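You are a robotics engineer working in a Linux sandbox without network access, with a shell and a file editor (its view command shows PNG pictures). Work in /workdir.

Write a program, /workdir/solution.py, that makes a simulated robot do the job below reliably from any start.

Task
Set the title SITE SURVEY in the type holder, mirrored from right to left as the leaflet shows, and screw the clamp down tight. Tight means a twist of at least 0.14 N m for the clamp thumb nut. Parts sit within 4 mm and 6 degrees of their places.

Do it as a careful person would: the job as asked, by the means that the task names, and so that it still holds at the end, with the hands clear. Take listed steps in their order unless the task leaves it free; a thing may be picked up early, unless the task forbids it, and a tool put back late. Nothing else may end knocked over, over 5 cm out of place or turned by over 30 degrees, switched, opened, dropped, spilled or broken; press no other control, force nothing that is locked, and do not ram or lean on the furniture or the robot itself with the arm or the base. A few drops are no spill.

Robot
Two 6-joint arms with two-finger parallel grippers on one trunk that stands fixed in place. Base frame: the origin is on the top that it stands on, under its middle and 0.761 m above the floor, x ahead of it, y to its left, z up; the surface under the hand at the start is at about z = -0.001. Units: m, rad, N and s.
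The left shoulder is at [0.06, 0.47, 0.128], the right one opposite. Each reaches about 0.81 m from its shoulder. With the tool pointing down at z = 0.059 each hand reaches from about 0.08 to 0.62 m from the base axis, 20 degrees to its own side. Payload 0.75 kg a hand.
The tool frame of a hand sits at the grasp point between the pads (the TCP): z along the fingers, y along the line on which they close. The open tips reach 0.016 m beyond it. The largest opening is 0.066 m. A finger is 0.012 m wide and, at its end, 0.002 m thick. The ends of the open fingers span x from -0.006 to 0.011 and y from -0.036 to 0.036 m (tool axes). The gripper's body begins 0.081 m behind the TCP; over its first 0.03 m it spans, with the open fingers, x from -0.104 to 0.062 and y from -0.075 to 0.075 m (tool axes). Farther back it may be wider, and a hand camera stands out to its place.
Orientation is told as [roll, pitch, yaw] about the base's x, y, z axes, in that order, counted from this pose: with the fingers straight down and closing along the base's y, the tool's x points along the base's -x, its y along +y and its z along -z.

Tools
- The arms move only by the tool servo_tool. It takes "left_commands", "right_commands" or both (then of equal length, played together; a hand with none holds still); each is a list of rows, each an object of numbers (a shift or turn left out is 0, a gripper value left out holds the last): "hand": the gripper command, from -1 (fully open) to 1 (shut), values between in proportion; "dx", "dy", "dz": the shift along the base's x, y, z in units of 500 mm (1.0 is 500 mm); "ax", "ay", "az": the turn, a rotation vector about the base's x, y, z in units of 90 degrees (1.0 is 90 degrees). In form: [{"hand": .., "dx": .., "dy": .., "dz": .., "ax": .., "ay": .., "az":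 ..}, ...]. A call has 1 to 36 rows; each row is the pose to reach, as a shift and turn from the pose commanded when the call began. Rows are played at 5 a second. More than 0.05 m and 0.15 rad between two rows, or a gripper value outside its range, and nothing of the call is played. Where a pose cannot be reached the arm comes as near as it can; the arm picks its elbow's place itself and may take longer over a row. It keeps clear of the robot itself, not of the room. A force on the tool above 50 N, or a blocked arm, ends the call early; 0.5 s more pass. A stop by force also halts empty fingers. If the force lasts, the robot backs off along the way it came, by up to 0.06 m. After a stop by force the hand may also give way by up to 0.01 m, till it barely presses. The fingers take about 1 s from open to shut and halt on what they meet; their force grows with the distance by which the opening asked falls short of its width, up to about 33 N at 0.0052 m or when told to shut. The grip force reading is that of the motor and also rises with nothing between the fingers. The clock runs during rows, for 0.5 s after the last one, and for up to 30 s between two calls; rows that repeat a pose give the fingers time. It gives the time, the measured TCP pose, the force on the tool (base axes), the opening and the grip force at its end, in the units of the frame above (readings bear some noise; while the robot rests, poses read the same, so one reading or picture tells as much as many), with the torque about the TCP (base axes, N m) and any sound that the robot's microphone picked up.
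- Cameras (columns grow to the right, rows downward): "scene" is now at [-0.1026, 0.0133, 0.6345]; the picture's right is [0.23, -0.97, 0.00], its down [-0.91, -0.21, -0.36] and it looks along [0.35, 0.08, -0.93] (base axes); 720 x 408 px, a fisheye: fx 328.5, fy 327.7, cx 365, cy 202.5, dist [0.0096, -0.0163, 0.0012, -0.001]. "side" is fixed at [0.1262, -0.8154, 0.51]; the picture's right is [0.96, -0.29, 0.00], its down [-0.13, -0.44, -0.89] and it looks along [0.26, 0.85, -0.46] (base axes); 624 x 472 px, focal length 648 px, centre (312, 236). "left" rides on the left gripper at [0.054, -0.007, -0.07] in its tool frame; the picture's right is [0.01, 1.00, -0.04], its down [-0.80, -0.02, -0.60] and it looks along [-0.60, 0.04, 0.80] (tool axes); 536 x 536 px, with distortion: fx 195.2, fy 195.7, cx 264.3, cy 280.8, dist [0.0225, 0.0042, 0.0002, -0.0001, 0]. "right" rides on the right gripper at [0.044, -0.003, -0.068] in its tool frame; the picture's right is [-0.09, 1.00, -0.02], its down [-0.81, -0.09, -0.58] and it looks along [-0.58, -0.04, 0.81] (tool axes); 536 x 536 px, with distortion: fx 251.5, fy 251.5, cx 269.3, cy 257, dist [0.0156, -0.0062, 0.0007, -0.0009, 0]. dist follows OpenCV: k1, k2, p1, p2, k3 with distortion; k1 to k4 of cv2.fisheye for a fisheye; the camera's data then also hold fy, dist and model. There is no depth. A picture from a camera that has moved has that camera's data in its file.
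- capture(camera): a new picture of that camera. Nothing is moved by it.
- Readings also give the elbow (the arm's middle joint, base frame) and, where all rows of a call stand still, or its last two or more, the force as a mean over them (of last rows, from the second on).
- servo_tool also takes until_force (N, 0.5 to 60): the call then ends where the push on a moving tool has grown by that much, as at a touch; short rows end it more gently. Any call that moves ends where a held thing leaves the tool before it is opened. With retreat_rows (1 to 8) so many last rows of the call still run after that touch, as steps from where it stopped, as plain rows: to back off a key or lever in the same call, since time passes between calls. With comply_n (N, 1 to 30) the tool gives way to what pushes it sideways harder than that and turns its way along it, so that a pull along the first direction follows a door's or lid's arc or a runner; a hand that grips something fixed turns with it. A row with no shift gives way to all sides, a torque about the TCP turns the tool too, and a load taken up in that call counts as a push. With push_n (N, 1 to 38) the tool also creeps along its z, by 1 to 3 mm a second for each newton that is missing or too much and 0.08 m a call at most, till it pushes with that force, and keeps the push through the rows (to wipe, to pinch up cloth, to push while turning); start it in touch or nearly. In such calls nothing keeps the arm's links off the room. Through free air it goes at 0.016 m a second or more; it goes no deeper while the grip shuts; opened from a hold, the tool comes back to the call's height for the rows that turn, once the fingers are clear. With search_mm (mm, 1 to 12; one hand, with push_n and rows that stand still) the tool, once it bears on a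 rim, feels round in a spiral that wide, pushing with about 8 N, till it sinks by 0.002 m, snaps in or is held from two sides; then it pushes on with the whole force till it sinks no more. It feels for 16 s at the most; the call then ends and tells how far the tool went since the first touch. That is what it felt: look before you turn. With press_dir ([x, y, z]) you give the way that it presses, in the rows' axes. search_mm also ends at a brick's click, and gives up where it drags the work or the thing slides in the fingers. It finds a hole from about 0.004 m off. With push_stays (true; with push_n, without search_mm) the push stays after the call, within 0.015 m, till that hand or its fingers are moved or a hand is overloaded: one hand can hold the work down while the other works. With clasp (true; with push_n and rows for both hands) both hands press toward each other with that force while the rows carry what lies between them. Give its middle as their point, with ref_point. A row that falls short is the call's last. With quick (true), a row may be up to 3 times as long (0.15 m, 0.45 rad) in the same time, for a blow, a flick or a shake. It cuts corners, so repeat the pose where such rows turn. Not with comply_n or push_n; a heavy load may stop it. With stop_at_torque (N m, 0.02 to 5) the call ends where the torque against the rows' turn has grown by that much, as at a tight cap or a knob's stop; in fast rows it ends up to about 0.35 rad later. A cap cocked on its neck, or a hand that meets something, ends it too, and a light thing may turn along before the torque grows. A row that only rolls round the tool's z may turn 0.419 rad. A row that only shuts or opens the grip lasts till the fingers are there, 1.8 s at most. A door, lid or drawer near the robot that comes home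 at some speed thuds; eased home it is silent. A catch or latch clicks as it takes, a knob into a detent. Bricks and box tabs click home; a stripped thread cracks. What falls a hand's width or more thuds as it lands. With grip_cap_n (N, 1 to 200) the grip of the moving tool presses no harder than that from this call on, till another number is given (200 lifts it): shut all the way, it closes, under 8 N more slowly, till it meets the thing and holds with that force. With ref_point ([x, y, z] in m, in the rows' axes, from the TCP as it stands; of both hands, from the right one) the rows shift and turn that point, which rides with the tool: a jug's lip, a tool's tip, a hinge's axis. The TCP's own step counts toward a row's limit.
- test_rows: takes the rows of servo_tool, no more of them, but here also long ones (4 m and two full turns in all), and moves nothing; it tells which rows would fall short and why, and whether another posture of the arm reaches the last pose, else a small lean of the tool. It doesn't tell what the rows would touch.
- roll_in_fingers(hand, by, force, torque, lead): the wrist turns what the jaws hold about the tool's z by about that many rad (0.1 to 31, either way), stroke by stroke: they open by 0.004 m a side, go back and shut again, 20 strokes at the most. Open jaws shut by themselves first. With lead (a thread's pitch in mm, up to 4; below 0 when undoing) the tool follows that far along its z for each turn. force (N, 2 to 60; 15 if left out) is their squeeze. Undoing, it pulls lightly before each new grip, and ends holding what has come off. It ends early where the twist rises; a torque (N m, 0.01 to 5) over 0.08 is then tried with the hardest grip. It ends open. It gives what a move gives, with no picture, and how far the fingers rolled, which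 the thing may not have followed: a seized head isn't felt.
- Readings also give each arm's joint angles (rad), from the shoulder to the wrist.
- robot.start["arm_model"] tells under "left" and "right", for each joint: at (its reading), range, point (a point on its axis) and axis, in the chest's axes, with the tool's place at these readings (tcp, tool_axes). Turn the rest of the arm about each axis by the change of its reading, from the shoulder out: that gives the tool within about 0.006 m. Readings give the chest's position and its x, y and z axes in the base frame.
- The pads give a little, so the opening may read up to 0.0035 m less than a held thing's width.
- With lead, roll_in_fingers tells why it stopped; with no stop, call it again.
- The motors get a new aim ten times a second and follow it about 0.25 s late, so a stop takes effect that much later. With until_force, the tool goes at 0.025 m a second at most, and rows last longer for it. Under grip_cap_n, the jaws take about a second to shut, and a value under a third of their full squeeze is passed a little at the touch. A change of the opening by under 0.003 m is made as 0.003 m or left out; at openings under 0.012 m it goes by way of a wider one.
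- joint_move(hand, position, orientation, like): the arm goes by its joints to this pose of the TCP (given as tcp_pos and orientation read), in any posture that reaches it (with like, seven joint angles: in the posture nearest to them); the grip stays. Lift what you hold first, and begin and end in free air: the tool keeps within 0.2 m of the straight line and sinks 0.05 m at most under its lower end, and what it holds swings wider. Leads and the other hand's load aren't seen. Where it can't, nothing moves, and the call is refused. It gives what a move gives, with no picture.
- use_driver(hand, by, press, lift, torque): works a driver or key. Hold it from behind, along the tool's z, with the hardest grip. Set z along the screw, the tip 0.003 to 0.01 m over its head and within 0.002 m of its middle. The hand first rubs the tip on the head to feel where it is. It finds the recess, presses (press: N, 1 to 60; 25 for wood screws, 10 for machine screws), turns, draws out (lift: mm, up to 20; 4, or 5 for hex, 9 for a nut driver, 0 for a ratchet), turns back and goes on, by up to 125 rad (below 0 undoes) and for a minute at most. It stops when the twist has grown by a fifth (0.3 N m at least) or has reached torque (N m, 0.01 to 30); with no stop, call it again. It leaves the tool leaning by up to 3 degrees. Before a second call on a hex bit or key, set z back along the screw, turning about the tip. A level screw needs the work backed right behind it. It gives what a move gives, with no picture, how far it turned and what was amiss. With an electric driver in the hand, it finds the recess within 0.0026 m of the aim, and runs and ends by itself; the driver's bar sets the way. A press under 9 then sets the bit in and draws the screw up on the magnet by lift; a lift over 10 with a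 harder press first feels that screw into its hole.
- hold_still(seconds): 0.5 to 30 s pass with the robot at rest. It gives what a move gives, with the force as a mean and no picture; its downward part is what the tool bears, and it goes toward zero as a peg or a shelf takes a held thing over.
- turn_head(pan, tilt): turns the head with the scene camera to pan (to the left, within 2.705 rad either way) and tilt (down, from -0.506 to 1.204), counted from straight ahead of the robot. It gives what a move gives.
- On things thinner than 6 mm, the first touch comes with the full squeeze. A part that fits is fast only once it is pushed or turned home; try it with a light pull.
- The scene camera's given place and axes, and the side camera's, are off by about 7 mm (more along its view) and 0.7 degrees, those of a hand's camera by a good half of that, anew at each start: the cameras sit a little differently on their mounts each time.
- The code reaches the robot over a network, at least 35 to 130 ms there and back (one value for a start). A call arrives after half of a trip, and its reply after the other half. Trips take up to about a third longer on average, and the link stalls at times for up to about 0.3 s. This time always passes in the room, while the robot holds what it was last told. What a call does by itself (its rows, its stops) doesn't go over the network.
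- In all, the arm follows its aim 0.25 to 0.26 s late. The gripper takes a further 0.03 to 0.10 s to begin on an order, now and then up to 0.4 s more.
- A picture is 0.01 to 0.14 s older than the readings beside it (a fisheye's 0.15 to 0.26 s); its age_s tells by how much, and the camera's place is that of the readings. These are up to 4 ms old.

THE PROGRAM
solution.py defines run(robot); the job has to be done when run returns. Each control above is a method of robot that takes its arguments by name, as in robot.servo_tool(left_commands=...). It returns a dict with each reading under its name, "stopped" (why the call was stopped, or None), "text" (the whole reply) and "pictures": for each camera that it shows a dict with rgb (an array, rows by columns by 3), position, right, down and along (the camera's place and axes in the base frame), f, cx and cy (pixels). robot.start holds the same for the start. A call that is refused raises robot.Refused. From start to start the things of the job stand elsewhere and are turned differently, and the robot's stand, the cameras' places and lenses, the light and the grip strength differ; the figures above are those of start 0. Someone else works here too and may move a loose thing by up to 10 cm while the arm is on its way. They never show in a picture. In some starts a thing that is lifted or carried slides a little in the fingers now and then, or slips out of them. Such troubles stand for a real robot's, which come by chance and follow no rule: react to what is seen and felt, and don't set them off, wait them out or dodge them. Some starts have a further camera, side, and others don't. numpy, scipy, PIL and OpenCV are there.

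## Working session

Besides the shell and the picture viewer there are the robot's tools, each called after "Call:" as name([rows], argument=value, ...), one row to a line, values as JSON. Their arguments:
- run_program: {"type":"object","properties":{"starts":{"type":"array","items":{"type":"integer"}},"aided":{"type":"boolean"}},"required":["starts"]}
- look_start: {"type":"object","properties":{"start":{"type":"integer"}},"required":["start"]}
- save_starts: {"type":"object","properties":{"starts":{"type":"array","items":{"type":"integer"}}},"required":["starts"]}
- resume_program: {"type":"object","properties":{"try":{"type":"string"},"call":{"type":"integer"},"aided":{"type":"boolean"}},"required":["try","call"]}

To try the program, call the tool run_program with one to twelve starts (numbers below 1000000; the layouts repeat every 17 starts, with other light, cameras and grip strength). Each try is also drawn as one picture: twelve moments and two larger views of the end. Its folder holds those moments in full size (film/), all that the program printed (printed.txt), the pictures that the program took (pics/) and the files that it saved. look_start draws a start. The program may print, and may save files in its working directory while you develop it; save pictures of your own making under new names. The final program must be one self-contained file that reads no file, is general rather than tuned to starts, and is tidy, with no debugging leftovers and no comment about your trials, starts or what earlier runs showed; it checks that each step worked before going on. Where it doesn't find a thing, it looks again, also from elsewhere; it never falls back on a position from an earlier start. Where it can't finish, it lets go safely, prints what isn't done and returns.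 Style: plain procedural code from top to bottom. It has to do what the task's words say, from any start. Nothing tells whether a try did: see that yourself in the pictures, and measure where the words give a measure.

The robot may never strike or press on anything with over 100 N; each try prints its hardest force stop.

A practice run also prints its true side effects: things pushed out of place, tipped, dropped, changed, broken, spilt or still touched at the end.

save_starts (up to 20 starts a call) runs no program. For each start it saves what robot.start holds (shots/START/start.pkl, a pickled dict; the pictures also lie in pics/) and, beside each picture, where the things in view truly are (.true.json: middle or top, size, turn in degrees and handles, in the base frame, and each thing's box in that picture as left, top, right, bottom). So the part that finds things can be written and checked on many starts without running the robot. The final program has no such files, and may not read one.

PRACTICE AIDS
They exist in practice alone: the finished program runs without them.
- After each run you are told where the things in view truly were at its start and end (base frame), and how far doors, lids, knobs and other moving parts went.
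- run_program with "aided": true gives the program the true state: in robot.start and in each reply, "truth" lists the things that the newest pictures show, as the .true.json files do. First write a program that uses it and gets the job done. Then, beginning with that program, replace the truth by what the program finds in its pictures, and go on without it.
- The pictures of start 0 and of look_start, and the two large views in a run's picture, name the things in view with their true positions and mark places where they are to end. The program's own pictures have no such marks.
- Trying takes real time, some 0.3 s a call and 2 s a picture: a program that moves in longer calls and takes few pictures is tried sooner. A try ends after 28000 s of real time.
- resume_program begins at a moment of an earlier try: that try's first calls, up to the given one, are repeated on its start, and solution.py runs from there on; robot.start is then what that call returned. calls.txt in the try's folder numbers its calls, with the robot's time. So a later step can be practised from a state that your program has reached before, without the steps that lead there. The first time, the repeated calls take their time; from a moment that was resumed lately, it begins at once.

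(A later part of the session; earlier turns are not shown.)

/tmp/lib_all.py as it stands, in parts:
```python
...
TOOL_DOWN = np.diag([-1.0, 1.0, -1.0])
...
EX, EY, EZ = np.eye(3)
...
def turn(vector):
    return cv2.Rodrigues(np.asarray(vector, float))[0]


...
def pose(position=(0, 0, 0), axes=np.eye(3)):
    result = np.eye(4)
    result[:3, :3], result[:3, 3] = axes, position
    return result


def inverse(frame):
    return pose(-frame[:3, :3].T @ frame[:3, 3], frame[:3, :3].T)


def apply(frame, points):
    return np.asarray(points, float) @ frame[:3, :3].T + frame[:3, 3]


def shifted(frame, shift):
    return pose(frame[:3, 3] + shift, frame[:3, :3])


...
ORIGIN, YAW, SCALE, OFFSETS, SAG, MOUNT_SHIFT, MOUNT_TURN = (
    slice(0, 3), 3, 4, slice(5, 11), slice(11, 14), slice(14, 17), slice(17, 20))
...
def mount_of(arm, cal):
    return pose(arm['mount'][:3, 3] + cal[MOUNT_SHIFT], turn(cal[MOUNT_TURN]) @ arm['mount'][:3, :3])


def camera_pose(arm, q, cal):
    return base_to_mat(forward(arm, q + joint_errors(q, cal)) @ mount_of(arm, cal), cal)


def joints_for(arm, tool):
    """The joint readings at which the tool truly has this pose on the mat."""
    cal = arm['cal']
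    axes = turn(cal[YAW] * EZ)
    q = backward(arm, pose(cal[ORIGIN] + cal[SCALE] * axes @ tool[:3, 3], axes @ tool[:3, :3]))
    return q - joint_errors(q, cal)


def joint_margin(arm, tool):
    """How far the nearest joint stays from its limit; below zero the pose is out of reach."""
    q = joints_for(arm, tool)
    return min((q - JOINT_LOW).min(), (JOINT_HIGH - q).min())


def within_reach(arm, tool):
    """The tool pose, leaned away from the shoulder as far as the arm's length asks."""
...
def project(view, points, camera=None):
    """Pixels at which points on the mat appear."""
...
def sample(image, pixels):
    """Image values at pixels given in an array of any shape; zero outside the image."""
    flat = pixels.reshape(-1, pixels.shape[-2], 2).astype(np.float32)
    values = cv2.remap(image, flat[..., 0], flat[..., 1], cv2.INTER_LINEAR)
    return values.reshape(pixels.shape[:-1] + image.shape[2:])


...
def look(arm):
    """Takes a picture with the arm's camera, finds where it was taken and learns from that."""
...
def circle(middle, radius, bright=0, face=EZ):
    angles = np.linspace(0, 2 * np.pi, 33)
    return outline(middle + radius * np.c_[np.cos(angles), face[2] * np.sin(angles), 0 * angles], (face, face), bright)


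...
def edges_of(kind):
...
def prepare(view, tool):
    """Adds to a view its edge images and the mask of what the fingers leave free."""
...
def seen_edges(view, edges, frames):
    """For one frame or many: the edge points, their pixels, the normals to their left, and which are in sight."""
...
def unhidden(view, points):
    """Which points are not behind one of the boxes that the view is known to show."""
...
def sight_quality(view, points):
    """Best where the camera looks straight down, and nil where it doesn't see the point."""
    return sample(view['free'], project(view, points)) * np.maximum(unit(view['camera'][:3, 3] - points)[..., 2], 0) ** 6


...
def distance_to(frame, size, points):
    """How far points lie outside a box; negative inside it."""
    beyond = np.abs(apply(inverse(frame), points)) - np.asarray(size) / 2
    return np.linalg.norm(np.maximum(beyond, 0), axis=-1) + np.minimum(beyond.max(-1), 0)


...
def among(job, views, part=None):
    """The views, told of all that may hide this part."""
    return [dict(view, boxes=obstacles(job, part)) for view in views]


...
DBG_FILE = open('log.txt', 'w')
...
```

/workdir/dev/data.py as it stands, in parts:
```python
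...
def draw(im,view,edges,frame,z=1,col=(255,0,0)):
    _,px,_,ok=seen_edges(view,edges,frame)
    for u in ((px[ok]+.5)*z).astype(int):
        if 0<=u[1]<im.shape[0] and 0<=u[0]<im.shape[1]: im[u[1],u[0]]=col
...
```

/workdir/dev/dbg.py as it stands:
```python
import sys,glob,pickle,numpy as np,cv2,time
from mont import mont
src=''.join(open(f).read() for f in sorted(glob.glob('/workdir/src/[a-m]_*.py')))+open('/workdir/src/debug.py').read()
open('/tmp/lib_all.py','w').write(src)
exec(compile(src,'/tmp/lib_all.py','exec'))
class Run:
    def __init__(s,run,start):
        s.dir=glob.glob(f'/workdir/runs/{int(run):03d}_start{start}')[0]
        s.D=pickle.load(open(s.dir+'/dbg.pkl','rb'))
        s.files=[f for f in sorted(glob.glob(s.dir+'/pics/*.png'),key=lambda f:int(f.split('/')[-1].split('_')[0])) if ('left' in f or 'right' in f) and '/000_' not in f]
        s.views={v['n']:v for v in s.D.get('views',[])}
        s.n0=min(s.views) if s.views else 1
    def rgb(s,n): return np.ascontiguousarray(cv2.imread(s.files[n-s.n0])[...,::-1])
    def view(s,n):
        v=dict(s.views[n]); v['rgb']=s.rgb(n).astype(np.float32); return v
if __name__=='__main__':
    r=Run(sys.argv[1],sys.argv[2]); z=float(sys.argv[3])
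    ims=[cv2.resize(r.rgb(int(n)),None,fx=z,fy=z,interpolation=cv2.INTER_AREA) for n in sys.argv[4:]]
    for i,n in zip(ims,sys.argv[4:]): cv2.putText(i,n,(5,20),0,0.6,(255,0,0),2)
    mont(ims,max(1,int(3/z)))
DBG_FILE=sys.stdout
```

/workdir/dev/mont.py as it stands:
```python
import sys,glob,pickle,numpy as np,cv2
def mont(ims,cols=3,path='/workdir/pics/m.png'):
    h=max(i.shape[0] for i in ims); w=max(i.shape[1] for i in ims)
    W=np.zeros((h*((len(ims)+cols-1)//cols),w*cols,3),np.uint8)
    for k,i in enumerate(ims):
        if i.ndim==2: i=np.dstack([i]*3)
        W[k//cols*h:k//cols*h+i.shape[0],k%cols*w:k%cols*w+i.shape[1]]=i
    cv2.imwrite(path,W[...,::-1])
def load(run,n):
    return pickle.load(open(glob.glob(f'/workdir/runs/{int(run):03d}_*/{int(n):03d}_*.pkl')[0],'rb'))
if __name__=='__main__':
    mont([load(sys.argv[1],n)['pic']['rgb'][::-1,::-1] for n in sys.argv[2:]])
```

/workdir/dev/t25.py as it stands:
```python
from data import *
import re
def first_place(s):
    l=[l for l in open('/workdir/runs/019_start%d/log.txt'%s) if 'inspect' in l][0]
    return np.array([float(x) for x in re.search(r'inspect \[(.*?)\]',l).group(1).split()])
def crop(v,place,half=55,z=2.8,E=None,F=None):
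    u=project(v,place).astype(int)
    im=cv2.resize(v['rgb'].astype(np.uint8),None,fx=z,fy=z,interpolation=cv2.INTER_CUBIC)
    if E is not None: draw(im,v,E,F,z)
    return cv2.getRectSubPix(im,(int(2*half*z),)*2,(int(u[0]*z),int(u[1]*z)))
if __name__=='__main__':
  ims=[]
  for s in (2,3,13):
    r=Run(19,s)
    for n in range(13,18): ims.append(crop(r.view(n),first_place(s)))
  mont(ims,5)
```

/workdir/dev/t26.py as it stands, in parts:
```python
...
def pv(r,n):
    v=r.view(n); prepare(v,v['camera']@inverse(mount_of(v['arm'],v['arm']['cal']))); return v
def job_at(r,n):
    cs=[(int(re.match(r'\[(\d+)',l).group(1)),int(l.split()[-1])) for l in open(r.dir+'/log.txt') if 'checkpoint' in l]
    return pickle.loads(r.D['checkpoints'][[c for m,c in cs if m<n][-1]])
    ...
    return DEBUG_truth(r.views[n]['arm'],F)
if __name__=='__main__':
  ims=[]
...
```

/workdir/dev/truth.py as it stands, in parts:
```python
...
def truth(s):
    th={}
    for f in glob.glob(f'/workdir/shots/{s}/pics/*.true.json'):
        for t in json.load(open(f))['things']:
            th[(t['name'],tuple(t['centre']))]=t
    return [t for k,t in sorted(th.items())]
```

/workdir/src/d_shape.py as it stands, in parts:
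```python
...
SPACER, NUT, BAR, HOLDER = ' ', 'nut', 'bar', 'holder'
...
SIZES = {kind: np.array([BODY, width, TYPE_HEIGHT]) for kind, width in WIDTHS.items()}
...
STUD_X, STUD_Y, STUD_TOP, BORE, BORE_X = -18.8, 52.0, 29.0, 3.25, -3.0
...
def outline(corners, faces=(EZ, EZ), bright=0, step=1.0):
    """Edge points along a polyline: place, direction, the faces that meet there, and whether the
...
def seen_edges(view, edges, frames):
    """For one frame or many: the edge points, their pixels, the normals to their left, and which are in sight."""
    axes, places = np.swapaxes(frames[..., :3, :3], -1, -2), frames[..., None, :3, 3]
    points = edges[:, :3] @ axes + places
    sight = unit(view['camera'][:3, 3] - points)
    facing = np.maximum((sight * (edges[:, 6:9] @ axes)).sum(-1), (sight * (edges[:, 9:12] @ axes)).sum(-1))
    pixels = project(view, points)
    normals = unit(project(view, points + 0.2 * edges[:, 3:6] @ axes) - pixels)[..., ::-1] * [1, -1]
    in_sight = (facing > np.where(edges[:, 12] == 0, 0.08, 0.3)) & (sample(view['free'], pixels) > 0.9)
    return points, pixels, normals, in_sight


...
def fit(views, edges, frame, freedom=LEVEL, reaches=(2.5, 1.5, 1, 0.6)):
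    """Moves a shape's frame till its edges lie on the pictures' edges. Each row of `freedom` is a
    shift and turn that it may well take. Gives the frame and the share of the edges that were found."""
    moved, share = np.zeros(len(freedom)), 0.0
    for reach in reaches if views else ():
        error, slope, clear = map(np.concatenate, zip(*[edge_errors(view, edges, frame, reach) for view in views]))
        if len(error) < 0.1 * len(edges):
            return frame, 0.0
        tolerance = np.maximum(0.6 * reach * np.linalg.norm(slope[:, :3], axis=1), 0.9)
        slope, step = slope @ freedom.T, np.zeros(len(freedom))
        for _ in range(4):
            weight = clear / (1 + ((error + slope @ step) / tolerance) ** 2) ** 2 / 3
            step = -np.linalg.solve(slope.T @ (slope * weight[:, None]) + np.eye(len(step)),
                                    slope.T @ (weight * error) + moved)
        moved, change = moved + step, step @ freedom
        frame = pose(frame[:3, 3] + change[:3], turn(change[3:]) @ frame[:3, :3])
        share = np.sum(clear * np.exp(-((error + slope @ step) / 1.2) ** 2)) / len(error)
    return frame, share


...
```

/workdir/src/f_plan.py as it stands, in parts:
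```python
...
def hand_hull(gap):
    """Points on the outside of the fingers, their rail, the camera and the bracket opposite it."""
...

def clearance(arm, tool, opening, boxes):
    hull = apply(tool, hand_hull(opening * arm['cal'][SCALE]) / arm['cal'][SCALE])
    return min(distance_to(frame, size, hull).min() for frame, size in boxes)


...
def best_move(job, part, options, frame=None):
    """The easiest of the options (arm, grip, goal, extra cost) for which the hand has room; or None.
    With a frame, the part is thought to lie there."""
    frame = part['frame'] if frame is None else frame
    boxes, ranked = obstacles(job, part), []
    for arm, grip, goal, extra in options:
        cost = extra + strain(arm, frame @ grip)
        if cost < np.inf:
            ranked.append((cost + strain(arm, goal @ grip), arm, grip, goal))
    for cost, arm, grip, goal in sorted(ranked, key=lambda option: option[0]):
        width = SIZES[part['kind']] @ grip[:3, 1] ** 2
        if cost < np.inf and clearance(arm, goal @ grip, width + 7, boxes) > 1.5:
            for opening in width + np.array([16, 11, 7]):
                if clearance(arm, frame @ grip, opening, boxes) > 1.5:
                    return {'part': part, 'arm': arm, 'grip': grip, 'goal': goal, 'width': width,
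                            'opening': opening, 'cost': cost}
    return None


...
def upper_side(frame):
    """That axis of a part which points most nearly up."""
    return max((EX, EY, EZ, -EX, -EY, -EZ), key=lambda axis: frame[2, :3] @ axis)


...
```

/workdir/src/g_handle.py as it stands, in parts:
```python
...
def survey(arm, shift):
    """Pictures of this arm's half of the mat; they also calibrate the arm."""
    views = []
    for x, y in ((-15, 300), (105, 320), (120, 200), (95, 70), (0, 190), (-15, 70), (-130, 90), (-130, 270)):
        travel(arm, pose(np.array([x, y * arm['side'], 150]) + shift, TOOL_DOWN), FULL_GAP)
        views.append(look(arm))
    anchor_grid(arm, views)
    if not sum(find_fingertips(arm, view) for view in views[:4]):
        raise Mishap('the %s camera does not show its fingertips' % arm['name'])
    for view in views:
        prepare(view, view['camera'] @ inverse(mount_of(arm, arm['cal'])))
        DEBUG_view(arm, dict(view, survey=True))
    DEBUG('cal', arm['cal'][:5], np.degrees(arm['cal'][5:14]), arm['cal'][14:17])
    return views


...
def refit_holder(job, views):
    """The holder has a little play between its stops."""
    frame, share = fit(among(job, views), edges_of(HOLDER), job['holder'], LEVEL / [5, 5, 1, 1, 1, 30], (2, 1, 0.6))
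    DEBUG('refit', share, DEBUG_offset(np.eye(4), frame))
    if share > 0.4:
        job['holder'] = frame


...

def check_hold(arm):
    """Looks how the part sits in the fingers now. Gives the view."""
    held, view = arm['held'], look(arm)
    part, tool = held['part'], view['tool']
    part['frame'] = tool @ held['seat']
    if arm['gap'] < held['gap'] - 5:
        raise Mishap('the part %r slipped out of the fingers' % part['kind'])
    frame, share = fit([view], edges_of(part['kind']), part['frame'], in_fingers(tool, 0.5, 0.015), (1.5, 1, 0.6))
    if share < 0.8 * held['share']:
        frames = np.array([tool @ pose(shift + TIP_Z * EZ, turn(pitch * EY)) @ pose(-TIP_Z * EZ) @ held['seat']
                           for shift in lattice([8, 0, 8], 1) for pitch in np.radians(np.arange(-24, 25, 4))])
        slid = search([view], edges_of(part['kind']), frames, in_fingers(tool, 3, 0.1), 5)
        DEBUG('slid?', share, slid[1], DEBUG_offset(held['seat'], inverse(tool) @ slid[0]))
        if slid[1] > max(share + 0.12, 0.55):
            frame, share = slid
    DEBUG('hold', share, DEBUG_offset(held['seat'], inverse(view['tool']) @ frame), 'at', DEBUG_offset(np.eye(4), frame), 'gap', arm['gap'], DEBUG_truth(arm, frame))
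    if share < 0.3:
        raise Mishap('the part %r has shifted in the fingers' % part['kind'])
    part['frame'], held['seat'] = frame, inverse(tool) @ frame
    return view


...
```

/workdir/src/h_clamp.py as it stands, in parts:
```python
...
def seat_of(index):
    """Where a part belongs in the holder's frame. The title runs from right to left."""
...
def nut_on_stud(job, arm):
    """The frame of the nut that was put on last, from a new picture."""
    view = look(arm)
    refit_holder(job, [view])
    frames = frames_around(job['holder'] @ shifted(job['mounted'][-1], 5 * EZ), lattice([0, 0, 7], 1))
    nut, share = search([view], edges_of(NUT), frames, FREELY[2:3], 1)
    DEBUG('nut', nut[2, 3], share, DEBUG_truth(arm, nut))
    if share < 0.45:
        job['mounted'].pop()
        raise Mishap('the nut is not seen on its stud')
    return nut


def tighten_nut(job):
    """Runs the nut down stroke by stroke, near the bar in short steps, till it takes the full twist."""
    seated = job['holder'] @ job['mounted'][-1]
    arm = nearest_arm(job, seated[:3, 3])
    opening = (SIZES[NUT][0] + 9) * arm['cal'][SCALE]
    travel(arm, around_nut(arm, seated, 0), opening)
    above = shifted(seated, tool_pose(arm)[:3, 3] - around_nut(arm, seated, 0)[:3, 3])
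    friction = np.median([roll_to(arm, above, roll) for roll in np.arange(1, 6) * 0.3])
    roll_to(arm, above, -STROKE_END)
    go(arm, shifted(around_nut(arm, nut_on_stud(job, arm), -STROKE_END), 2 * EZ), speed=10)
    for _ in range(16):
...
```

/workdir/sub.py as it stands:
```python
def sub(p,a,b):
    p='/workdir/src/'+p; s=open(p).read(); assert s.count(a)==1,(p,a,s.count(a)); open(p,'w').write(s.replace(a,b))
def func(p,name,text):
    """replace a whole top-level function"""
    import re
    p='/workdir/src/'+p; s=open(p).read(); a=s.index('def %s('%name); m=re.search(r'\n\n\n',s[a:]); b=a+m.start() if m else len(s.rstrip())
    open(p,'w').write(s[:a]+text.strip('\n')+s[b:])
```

```bash
cd /workdir/dev && cat data.py vis.py mont.py | head -80; cat > t32.py <<'E'
from t26 import *
def draw2(im,v,E,F,z,col=(255,0,0)):
    p,u,nn,ok=seen_edges(v,E,F); ok&=unhidden(v,p)
    for a,o in zip(u,ok):
        if o: cv2.circle(im,tuple(np.round((a+0.5)*z-0.5).astype(int).tolist()),1,col,-1)
def crop2(v,F,E,half=80,z=2.4):
    u=project(v,F[:3,3]).astype(int)
    im=cv2.resize(v['rgb'].astype(np.uint8),None,fx=z,fy=z,interpolation=cv2.INTER_CUBIC)
    draw2(im,v,E,F,z)
    return cv2.getRectSubPix(im,(int(2*half*z),)*2,(int(u[0]*z),int(u[1]*z)))
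if __name__=='__main__':
  r=Run(22,13); ims=[]
  for n in (29,30,31,60,61,57):
    job=job_at(r,n if n!=57 else 60); part=[p for p in job['parts'] if p['kind']=='I'][0]
    v=among(job,[pv(r,n)],part)[0]
    ims.append(crop2(v,part['frame'],edges_of('I')))
  mont(ims,3)
E
python3 t32.py
```

```text
from dbg import *
RUNS=[(8,3)]+[(9,s) for s in (0,1,2,4,5,6,7,8,13,77777)]
def things(r,n):
    v=r.views[n]; cal=v['arm']['cal']; out=[]
    if v.get('survey'):
        k=n
        while k in r.views and r.views[k].get('survey') and r.views[k]['arm']['name']==v['arm']['name']: k+=1
        if k not in r.views: return []
        cal=r.views[k]['arm']['cal']
    for t in r.D['truth'][n]:
        if 'centre' not in t or 'yaw' not in t: continue
        P=base_to_mat(pose(1000*np.array(t['centre']),turn(np.radians(t['yaw']+90)*EZ)),cal)
        nm=t['name']
        kind=nm[6].upper() if nm.startswith('brass') else {'word spacer':'spacer','clamp thumb nut':'nut','type clamp bar':'bar','type holder':'holder'}.get(nm)
        if kind: out.append((kind,P,t.get('tilt',0)))
    return out
def plane(view,frame,half,res):
    a=np.arange(-half,half+1e-6,res)
    X,Y=np.meshgrid(-a,-a,indexing='ij')
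    return sample(view['rgb'],project(view,apply(frame,np.stack([X,Y,0*X],-1))))
def tipfit(v):
    arm=v['arm']; tool=v['camera']@inverse(mount_of(arm,arm['cal'])); prepare(v,tool)
    u=dict(v,free=np.ones_like(v['free']))
    T,sh=search([u],finger_edges(v['gap']),frames_around(tool,lattice([12]*3,1.5)),FREELY[:3],1)
    return tool,T,sh
def draw(im,view,edges,frame,z=1,col=(255,0,0)):
    _,px,_,ok=seen_edges(view,edges,frame)
    for u in ((px[ok]+.5)*z).astype(int):
        if 0<=u[1]<im.shape[0] and 0<=u[0]<im.shape[1]: im[u[1],u[0]]=col
def tune(cases,model,p,freedom,its=5,prior=1.0,reach=(1.5,1,1,.6,.6)):
    """cases: list of [views, frame]; model(p, case)->edges ; fits shared params p"""
    p=np.array(p,float); p0=p.copy()
    for it in range(its):
        H=np.eye(len(p))/prior**2; g=(p-p0)/prior**2; sh=[]
        for c in cases:
            E=model(p,c); c[1],s=fit(c[0],E,c[1],freedom,(reach[it],reach[it])); sh.append(s)
            if s<0.3: continue
            dP=np.stack([(model(p+1e-4*e,c)[:,:3]-E[:,:3])/1e-4@c[1][:3,:3].T for e in np.eye(len(p))],-1)
            A=[];b=[]
            for v in c[0]:
                e,S,cl=edge_errors(v,E,c[1],reach[it])
                if not len(e): continue
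                ok=seen_edges(v,E,c[1])[3]; w=np.sqrt(cl)/(1+(e/np.maximum(1.2,.7*reach[it]*np.linalg.norm(S[:,:3],axis=1)))**2)
                A.append(np.c_[np.einsum('ni,nik->nk',S[:,:3],dP[ok]),S@freedom.T]*w[:,None]); b.append(e*w)
            A=np.vstack(A); b=np.concatenate(b); n=len(p); M=A.T@A; r=A.T@b; K=M[:n,n:]@np.linalg.inv(M[n:,n:]+np.eye(len(freedom)))
            H+=M[:n,:n]-K@M[n:,:n]; g=g+r[:n]-K@r[n:]
        p=p-np.linalg.solve(H,g)
    print(p,'n',len(cases),'share',np.percentile(sh,[0,10,50,90]))
    return p
def prepared(r,n):
    v=r.view(n); name=v['arm']['name']
    if not hasattr(r,'tools'): r.tools={}
    if name not in r.tools:
        k=[m for m in r.views if r.views[m]['arm']['name']==name][:3]
        w,T,sh=max([(w,)+tipfit(w)[1:] for w in map(r.view,k)],key=lambda x:x[2]); r.tools[name]=inverse(w['camera'])@T
    prepare(v,v['camera']@r.tools[name]); return v
def all_things(r):
    out={}
    for n in r.views:
        for t in r.D['truth'][n]:
            if 'centre' in t and 'yaw' in t: out.setdefault((t['name'],tuple(t['centre'])),t)
    from truth import truth
    b=[t for t in truth(int(r.dir.split('start')[-1])) if t['name']=='type job board']+[t for t in out.values() if t['name']=='type job board']
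    cal=r.views[max(r.views)]['arm']['cal'].copy(); cal[ORIGIN]=1000*np.array(b[0]['centre']); res=[]
    for t in out.values():
        nm=t['name']; kind=nm[6].upper() if nm.startswith('brass') else {'word spacer':' ','clamp thumb nut':'nut','type clamp bar':'bar'}.get(nm)
        if kind: res.append((kind,base_to_mat(pose(1000*np.array(t['centre']),turn(np.radians(t['yaw']+90)*EZ)),cal),t.get('tilt',0)))
    return res
def job_of(r):
    V=[prepared(r,n) for n in range(1,13)]; arms=[]
    for name in ('left','right'):
        ns=[n for n in r.views if r.views[n]['arm']['name']==name]; arms.append(r.views[ns[-1]]['arm'])
    job={'arms':arms,'set':[]}
    job['holder'],_=seek_holder(best_views(V,np.zeros(3),4)); job['bar'],_=seek_bar(V,job['holder']); take_stock(job,V); job['views']=V
    return job
from kin import *
def intr(pic):
    K=np.array([[pic['f'],0,pic['cx']],[0,pic.get('fy',pic['f']),pic['cy']],[0,0,1.0]])
    return K,np.array(pic.get('dist',np.zeros(5)),float)
def rays(pic,uv):
```

View /workdir/pics/m.png

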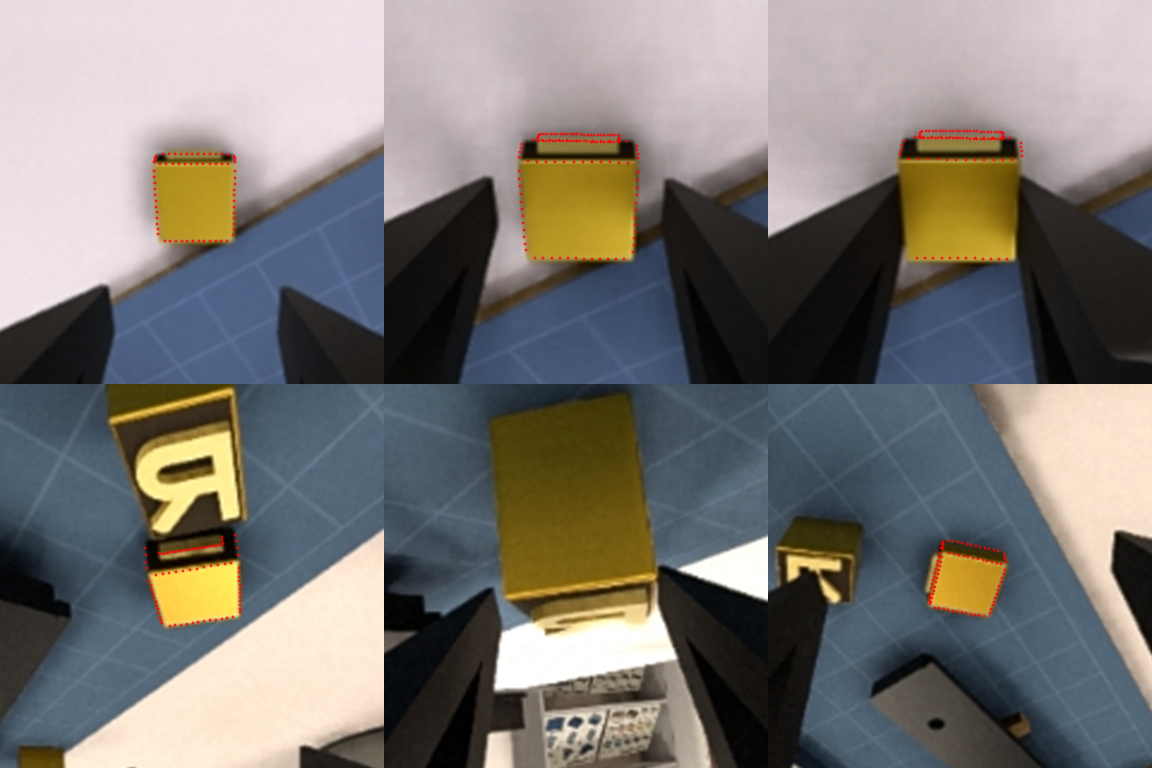

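```bash
cd /workdir/dev && cat > t33.py <<'E'
from t32 import *
ims=[]
for s,n0 in ((0,1),(23,1),(23,85),(23,148),(13,62),(22,71),(24,1),(25,1)):
    r=Run(22,s); V=[pv(r,n) for n in range(n0,n0+16)]
    P=np.stack(np.meshgrid(np.arange(200,-270,-4),np.arange(420,-420,-4),[12],indexing='ij'),-1)[:,:,0]
    Q=np.sort([cv2.erode(sight_quality(v,P),np.ones((7,7))) for v in V],0)
    im=np.dstack([Q[-1]**.5,Q[-2]**.5,Q[-2]**.5])*255
    im[Q[-1]<0.05]=(0,0,255); im=cv2.resize(im.astype(np.uint8),None,fx=2.5,fy=2.5,interpolation=cv2.INTER_NEAREST)
    cv2.rectangle(im,(int(20/4*2.5),int(30/4*2.5)),(int(820/4*2.5),int(370/4*2.5)),(0,255,0))
    ims.append(im)
mont(ims,2)
E
python3 t33.py
```

```text
(no output)
```

View /workdir/pics/m.png

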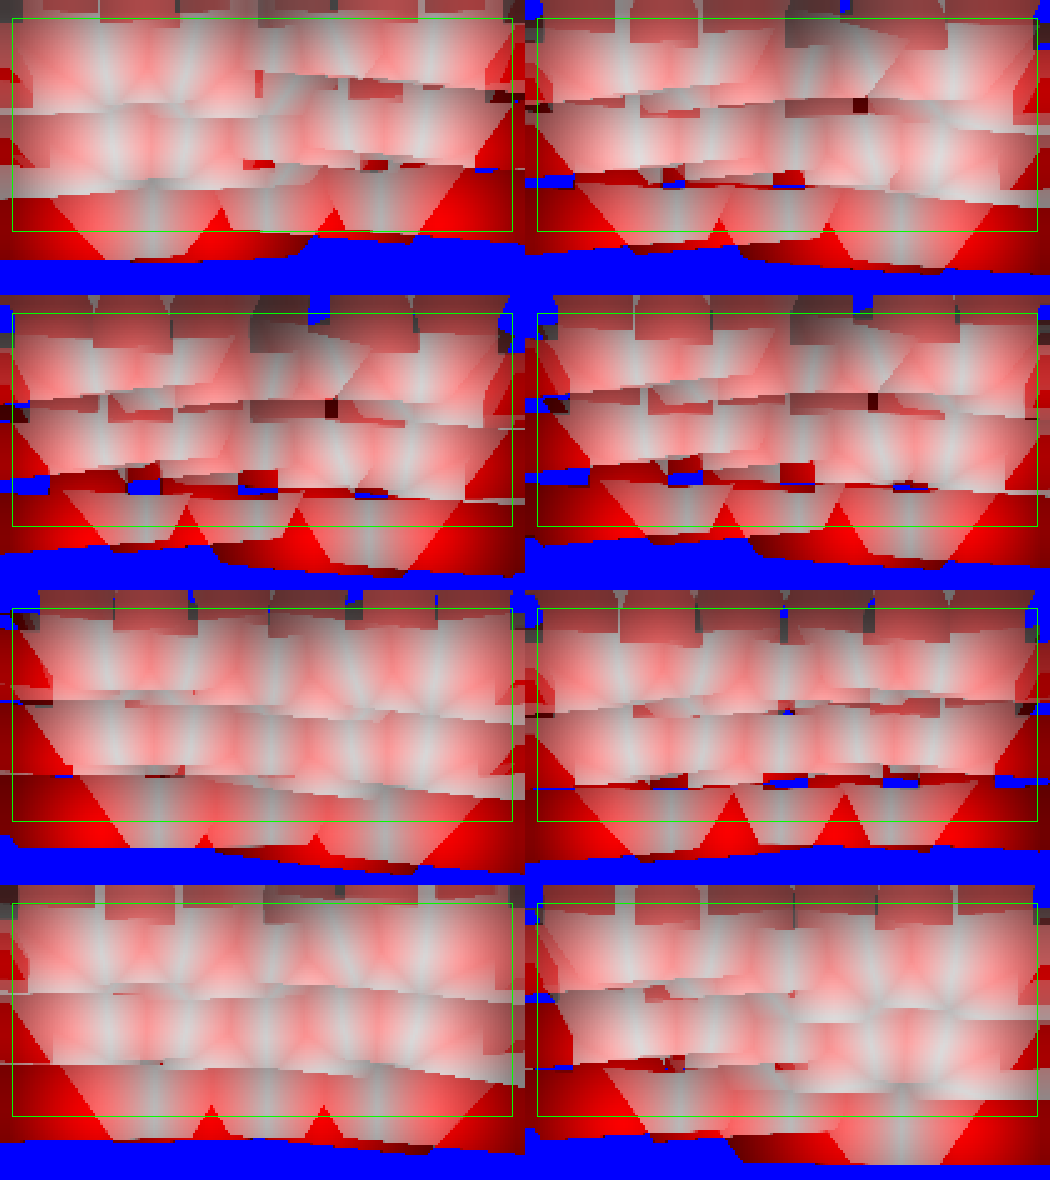

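```bash
cd /workdir/dev && cat truth.py | head -20; ls ../shots | wc -l; cat > t34.py <<'E'
from t32 import *
from truth import truth
import os
P=[]
for s in os.listdir('/workdir/shots'):
    T=truth(int(s)); b=[t for t in T if t['name']=='type job board']
    if not b: continue
    B=pose(1000*np.array(b[0]['centre']),turn(np.radians((b[0]['yaw']+45)%90-45)*EZ))
    for t in T:
        if t['name'].startswith(('brass','word','clamp thumb','type clamp')): P.append(apply(inverse(B),1000*np.array(t['centre'])))
P=np.array(P); print(len(P),np.sort(P[:,0])[:12].round(),np.sort(P[:,0])[-5:].round(),np.sort(P[:,1])[:5].round(),np.sort(P[:,1])[-5:].round())
POSES=eval(sys.argv[1])
ims=[]
for s,k in ((0,0),(23,0),(23,1),(23,2),(13,3),(22,1),(24,0),(25,0)):
    r=Run(22,s); V=[]
    shift = min(k, 1) * turn(2.4 * k * EZ) @ [15, 0, -15]
    for n in (8,16):
        v0=r.view(n); a=v0['arm']
        for x,y in POSES:
            T=within_reach(a,pose(np.array([x,y*a['side'],150])+shift,TOOL_DOWN)); m=joint_margin(a,T)
            if m<-0.001: print(s,a['name'],x,y,joints_for(a,T))
            v=dict(v0,camera=camera_pose(a,joints_for(a,T),a['cal'])); prepare(v,v['camera']@inverse(mount_of(a,a['cal']))); V.append({k:v[k] for k in ('camera','free','lens')})
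    G=np.stack(np.meshgrid(np.arange(200,-270,-4),np.arange(420,-420,-4),[12],indexing='ij'),-1)[:,:,0]
    Q=np.sort([cv2.erode(sight_quality(v,G),np.ones((7,7))) for v in V],0)
    im=np.dstack([Q[-1]**.5,Q[-2]**.5,Q[-2]**.5])*255
    im[Q[-1]<0.05]=(0,0,255); im=cv2.resize(im.astype(np.uint8),None,fx=2.5,fy=2.5,interpolation=cv2.INTER_NEAREST)
    cv2.rectangle(im,(int(20/4*2.5),int(30/4*2.5)),(int(820/4*2.5),int(370/4*2.5)),(0,255,0))
    if s==0:
        for p in P: cv2.circle(im,(int((420-p[1])/4*2.5),int((200-p[0])/4*2.5)),1,(0,0,0),-1)
    ims.append(im)
mont(ims,2)
E
python3 t34.py "((-50,320),(70,320),(110,190),(60,50),(10,190),(-50,60),(-160,40),(-110,180),(-170,190),(-160,310))"
```

```text
import json,glob
def truth(s):
    th={}
    for f in glob.glob(f'/workdir/shots/{s}/pics/*.true.json'):
        for t in json.load(open(f))['things']:
            th[(t['name'],tuple(t['centre']))]=t
    return [t for k,t in sorted(th.items())]
24
196 [-191. -190. -190. -189. -189. -189. -188. -188. -188. -187. -187. -186.] [114. 114. 119. 119. 123.] [-343. -337. -337. -336. -329.] [327. 327. 328. 328. 330.]
```

View /workdir/pics/m.png

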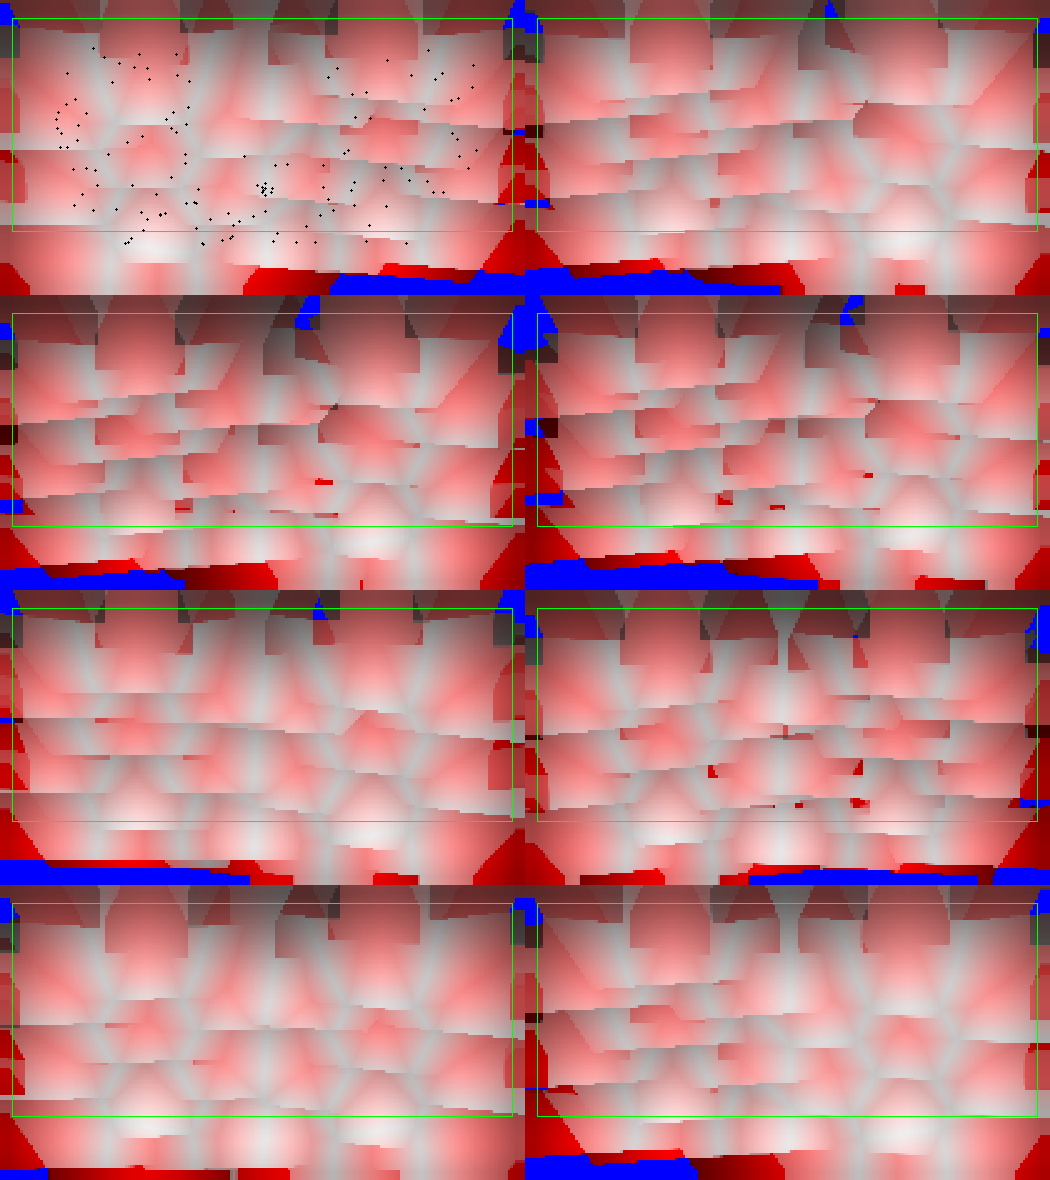

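```bash
cd /workdir/dev && cat > t35.py <<'E'
from t32 import *
r=Run(22,24); ims=[]
for n,p in ((151,[-199.7,114,4]),(152,[-199.7,114,4]),(155,[-18.8,-50.9,44.8]),(157,[-18.8,-51.5,34]),(158,[-18.8,-51.5,34]),(157,[-18.8,52,28])):
    ims.append(crop(r.view(n),np.array(p),50,3.8))
mont(ims,3)
print([t for t in r.D['truths'][158] if 'nut' in t['name'] or 'bar' in t['name']])
E
python3 t35.py; cat ../runs/022_start24/printed.txt | tail -5; ls ../runs/022_start24
```

```text
[{'name': 'type clamp bar', 'centre': [0.335, 0.057, 0.017], 'size': [0.148, 0.028, 0.008], 'yaw': -87.0, 'tilt': 0, 'foot_top_z': [0.013, 0.02]}, {'name': 'clamp thumb nut', 'centre': [0.329, 0.106, 0.03], 'size': [0.021, 0.021, 0.019], 'yaw': 170.0, 'tilt': 0, 'foot_top_z': [0.02, 0.039]}, {'name': 'clamp thumb nut', 'centre': [0.335, 0.008, 0.036], 'size': [0.021, 0.021, 0.019], 'yaw': 100.0, 'tilt': 0, 'foot_top_z': [0.026, 0.045]}]
Trying again: the part 'bar' did not go onto the stud
Trying again: the nut is not seen on its stud
done
calls.txt
dbg.pkl
film
film.png
log.txt
pics
printed.txt
solution.py
```

View /workdir/pics/m.png

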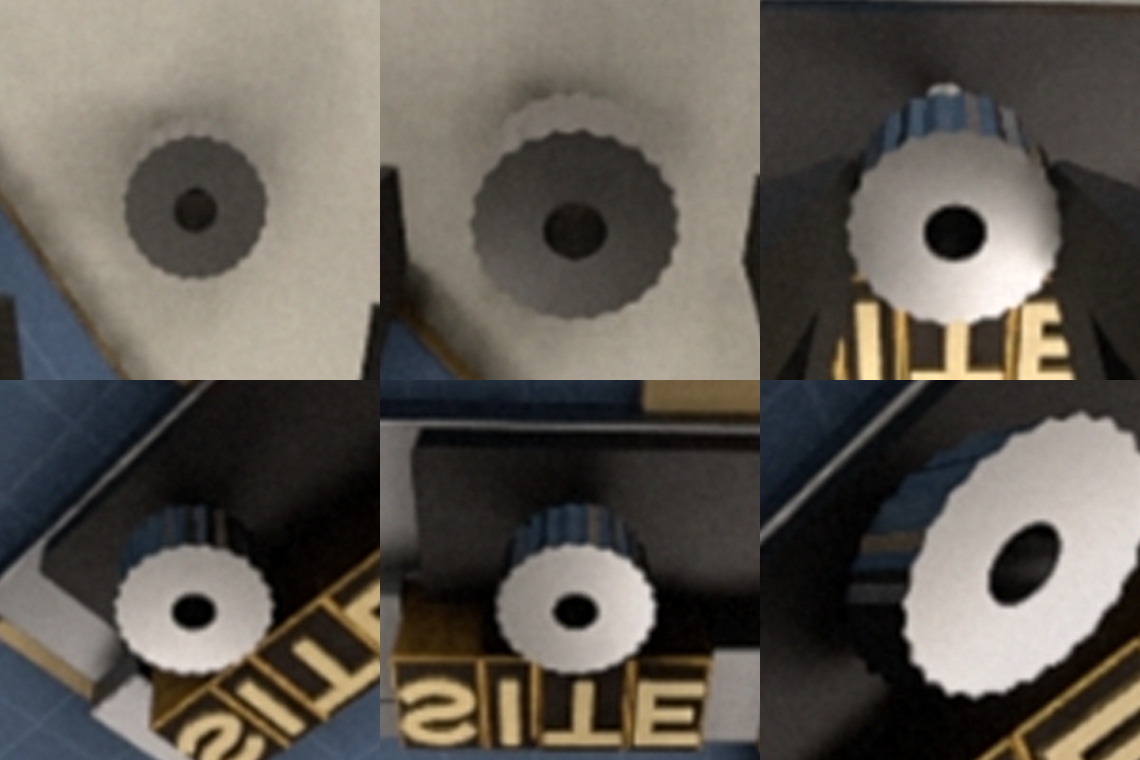

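```bash
cd /workdir && python3 - <<'E'
from sub import *
sub('d_shape.py','np.where(edges[:, 12] == 0, 0.08, 0.3)','np.where(edges[:, 12] == 0, 0.08, 0.58)')
sub('d_shape.py','if len(error) < 0.1 * len(edges):','if len(error) < 18:')
sub('g_handle.py','''    for x, y in ((-15, 300), (105, 320), (120, 200), (95, 70), (0, 190), (-15, 70), (-130, 90), (-130, 270)):
''','''    for x, y in ((-50, 320), (80, 320), (115, 190), (75, 55), (10, 190), (-50, 60), (-160, 40), (-105, 180),
                 (-170, 190), (-160, 310)):
''')
func('f_plan.py','clearance','''
def has_room(arm, kind, frame, grip, opening, boxes):
    """Whether a hand that grips a part like this keeps off the boxes, and its camera sees past them."""
    hull = apply(frame @ grip, hand_hull(opening * arm['cal'][SCALE]) / arm['cal'][SCALE])
    top = frame[:3, 3] + SIZES[kind] @ np.abs(upper_side(frame)) / 2 * EZ
    return (unhidden({'camera': frame @ grip @ mount_of(arm, arm['cal']), 'boxes': boxes}, top[None])[0]
            and all(distance_to(*box, hull).min() > 1.5 for box in boxes))
''')
sub('f_plan.py',"clearance(arm, goal @ grip, width + 7, boxes) > 1.5","has_room(arm, part['kind'], goal, grip, width + 7, boxes)")
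sub('f_plan.py',"clearance(arm, frame @ grip, opening, boxes) > 1.5","has_room(arm, part['kind'], frame, grip, opening, boxes)")
import re
for f in ('g_handle.py','h_clamp.py'):
    p='/workdir/src/'+f; s=open(p).read().replace('check_hold(arm)','check_hold(job, arm)'); open(p,'w').write(s)
sub('g_handle.py','''    held, view = arm['held'], look(arm)
    part, tool = held['part'], view['tool']
''','''    held, part = arm['held'], arm['held']['part']
    view, = among(job, [look(arm)], part)
    tool = view['tool']
''')
sub('h_clamp.py',"job['holder'] @ shifted(job['mounted'][-1], 5 * EZ)","job['holder'] @ shifted(seat_of(len(job['mounted']) - 1), 5 * EZ)")
sub('h_clamp.py',"seated = job['holder'] @ job['mounted'][-1]","seated = job['holder'] @ seat_of(len(job['mounted']) - 1)")
E
cd dev; grep -a "SET 'bar'" ../runs/022_start*/log.txt | cut -c1-170; cat > t36.py <<'E'
from t32 import *
ims=[]
for s in (0,2,3,22,23,24,25):
    r=Run(22,s)
    for l in open(r.dir+'/log.txt'):
        if "SET 'bar'" not in l: continue
        n=int(re.match(r'\[(\d+)',l).group(1)); job=job_at(r,n); job['parts']=[]
        V=[pv(r,m) for m in (n-1,n)]; DBG_FILE=open('/dev/null','w'); refit_holder(job,V); F=job['holder']@seat_of(11); V=among(job,V)
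        h=SIZES[BAR]/2
        sets={'ends':np.vstack([outline(h*[(1,sd,1),(-1,sd,1)]) for sd in (-1,1)]),'front':outline(h*[(-1,1,1),(-1,-1,1)],step=2.5),'frontlow':outline(h*[(-1,1,-1),(-1,-1,-1)],(-EX,-EX),step=2.5),'rear':outline(h*[(1,1,1),(1,-1,1)],step=2.5),'holes':np.vstack([circle([BORE_X,sd*STUD_Y,h[2]],BORE,-1) for sd in (-1,1)])}
        print(s,n,{k:round(float(fit(V,E,F,np.diag([.5,.5,.2,.003,.003,.003]))[1]),2) for k,E in sets.items()})
        if len(ims)<8 and s in (0,3,23,25):
          for v in V:
            im=cv2.resize(v['rgb'].astype(np.uint8),None,fx=1.5,fy=1.5,interpolation=cv2.INTER_CUBIC); draw(im,v,edges_of(BAR),F,1.5)
            ims.append(im[80:600,260:560])
mont(ims,4)
E
python3 t36.py | grep -v refit
```

```text
../runs/022_start0/log.txt:[104 448] SET 'bar' 0.484 [-0.   0.2  0.5 -0.   0.  -0.3] False TRUE type clamp bar [ 0.2 -0.1  0.3] yaw 0 tilt 0
../runs/022_start2/log.txt:[211 929] SET 'bar' 0.338 [ 0.   0.2  4.4 -0.   0.   0. ] False TRUE type clamp bar [-0.3 -0.2 -4.2] yaw 0 tilt 0
../runs/022_start2/log.txt:[229 991] SET 'bar' 0.347 [-0.   0.1  4.5 -0.1  0.   0. ] False TRUE type clamp bar [-0.3 -0.2 -4.3] yaw 0 tilt 0
../runs/022_start2/log.txt:[247 1054] SET 'bar' 0.334 [-0.1  0.   0.6 -0.1 -0.   0. ] False TRUE type clamp bar [-0.2 -0.1 -0.4] yaw 0 tilt 0
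../runs/022_start23/log.txt:[221 987] SET 'bar' 0.762 [ 0.1 -2.  19.6 -0.1  0.1 -0.5] False TRUE type clamp bar [ 0.5 -0.6  0. ] yaw -1 tilt 2
../runs/022_start23/log.txt:[264 1162] SET 'bar' 0.758 [ 0.1 -1.9 19.6 -0.1  0.1 -0.5] False TRUE type clamp bar [ 0.5 -0.6  0. ] yaw -1 tilt 2
../runs/022_start24/log.txt:[132 588] SET 'bar' 0.478 [ 0.   0.1  0.6  0.  -0.  -0.3] False TRUE type clamp bar [ 0.4 -0.7  0.8] yaw 0 tilt 0
../runs/022_start25/log.txt:[126 505] SET 'bar' 0.505 [-0.4  0.2  0.6 -0.  -0.   0. ] False TRUE type clamp bar [-0.   0.6 -0.2] yaw 0 tilt 0
../runs/022_start3/log.txt:[137 613] SET 'bar' 0.523 [-0.1  0.1  0.6  0.   0.  -0.3] False TRUE type clamp bar [0.1 0.6 0.3] yaw -1 tilt 0
0 104 {'ends': 0.85, 'front': 0.71, 'frontlow': 0.0, 'rear': 0.17, 'holes': 0.0}
2 211 {'ends': 0.61, 'front': 0.54, 'frontlow': 0.0, 'rear': 0.0, 'holes': 0.0}
2 229 {'ends': 0.66, 'front': 0.57, 'frontlow': 0.0, 'rear': 0.07, 'holes': 0.0}
2 247 {'ends': 0.65, 'front': 0.51, 'frontlow': 0.0, 'rear': 0.1, 'holes': 0.0}
3 137 {'ends': 0.86, 'front': 0.81, 'frontlow': 0.0, 'rear': 0.0, 'holes': 0.0}
23 221 {'ends': 0.25, 'front': 0.25, 'frontlow': 0.0, 'rear': 0.04, 'holes': 0.03}
23 264 {'ends': 0.24, 'front': 0.24, 'frontlow': 0.0, 'rear': 0.06, 'holes': 0.04}
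24 132 {'ends': 0.86, 'front': 0.56, 'frontlow': 0.0, 'rear': 0.27, 'holes': 0.0}
25 126 {'ends': 0.84, 'front': 0.81, 'frontlow': 0.0, 'rear': 0.28, 'holes': 0.0}
```

View /workdir/pics/m.png

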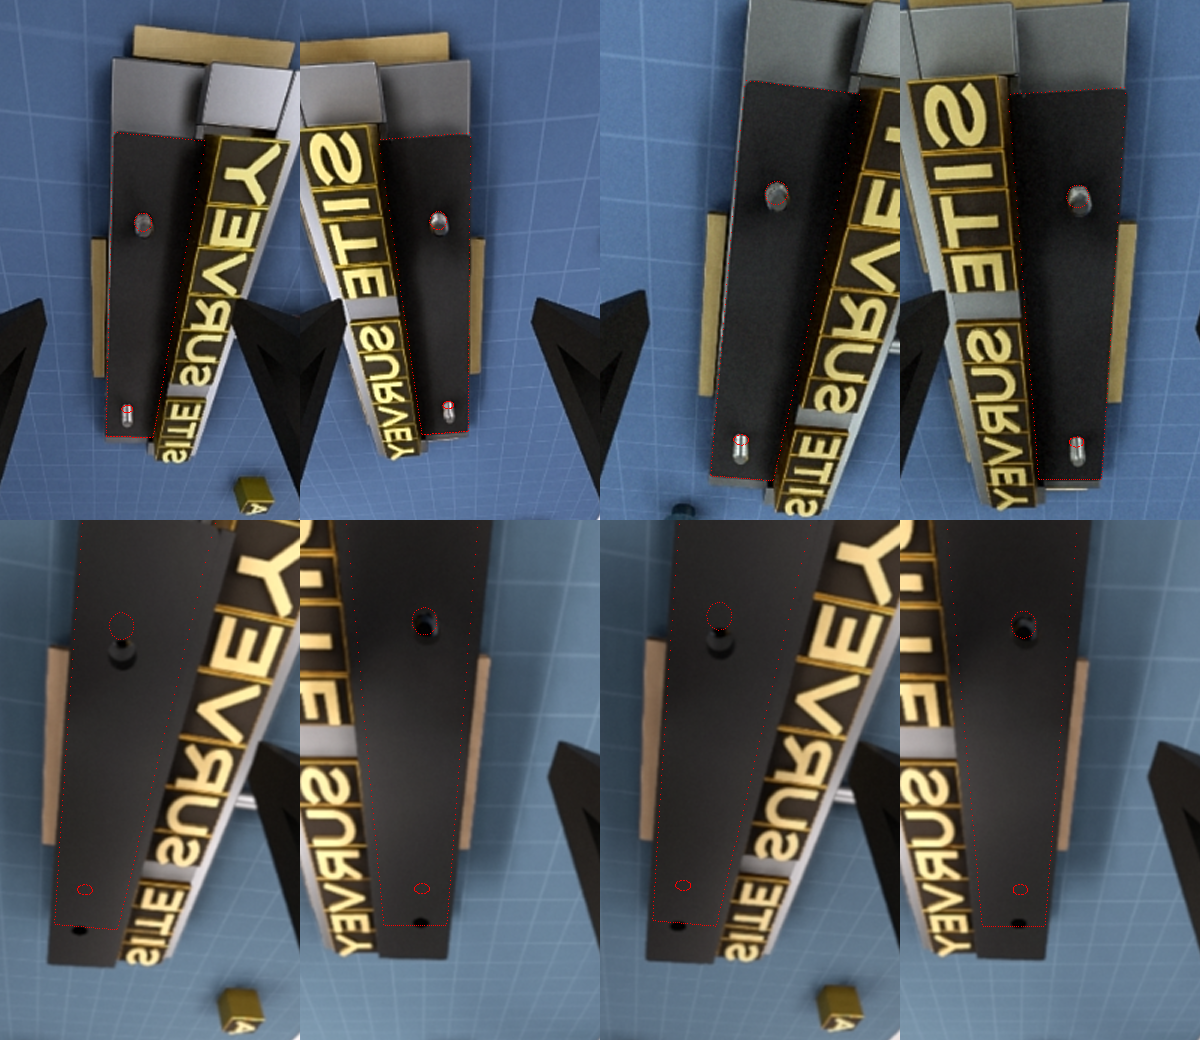

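```bash
cd /workdir && diff -r old/src_v3 src | grep -c '^>' && grep -n "has_room\|check_hold(\|seat_of(len" src/[a-m]_*.py | cut -c1-150
```

```text
35
src/f_plan.py:18:def has_room(arm, kind, frame, grip, opening, boxes):
src/f_plan.py:63:        if cost < np.inf and has_room(arm, part['kind'], goal, grip, width + 7, boxes):
src/f_plan.py:65:                if has_room(arm, part['kind'], frame, grip, opening, boxes):
src/g_handle.py:139:def check_hold(job, arm):
src/g_handle.py:180:    check_hold(job, arm)
src/g_handle.py:182:    check_hold(job, arm)
src/h_clamp.py:16:    kind, seat = ORDER[len(job['mounted'])], seat_of(len(job['mounted']))
src/h_clamp.py:50:    check_hold(job, arm)
src/h_clamp.py:54:        refit_holder(job, [check_hold(job, arm)])
src/h_clamp.py:91:        refit_holder(job, [check_hold(job, arm)])
src/h_clamp.py:100:        check_hold(job, arm)
src/h_clamp.py:108:    seat = seat_of(len(job['mounted']))
src/h_clamp.py:112:    check_hold(job, arm)
src/h_clamp.py:122:    seat = seat_of(len(job['mounted']))
src/h_clamp.py:126:    check_hold(job, arm)
src/h_clamp.py:156:    frames = frames_around(job['holder'] @ shifted(seat_of(len(job['mounted']) - 1), 5 * EZ), lattice([0, 0, 7], 1))
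src/h_clamp.py:167:    seated = job['holder'] @ seat_of(len(job['mounted']) - 1)
```

```bash
cd /workdir/dev && cat > t37.py <<'E'
from t32 import *
def ortho(V,z,x=(200,-270),y=(420,-420),res=1):
    G=np.stack(np.meshgrid(np.arange(*x,-res),np.arange(*y,-res),[z],indexing='ij'),-1)[:,:,0]
    Q=np.array([sight_quality(v,G) for v in V]); I=np.array([sample(v['rgb'],project(v,G)) for v in V])
    return np.take_along_axis(I,Q.argmax(0)[None,:,:,None],0)[0].astype(np.uint8)
if __name__=='__main__':
  ims=[]
  for s,n0 in ((0,87),(24,115),(25,109),(3,120)):
    r=Run(22,s); ims.append(ortho([pv(r,n) for n in range(n0,n0+16)],6,(50,-170),(140,-140),0.5))
  mont(ims,2)
E
python3 t37.py
```

```text
(no output)
```

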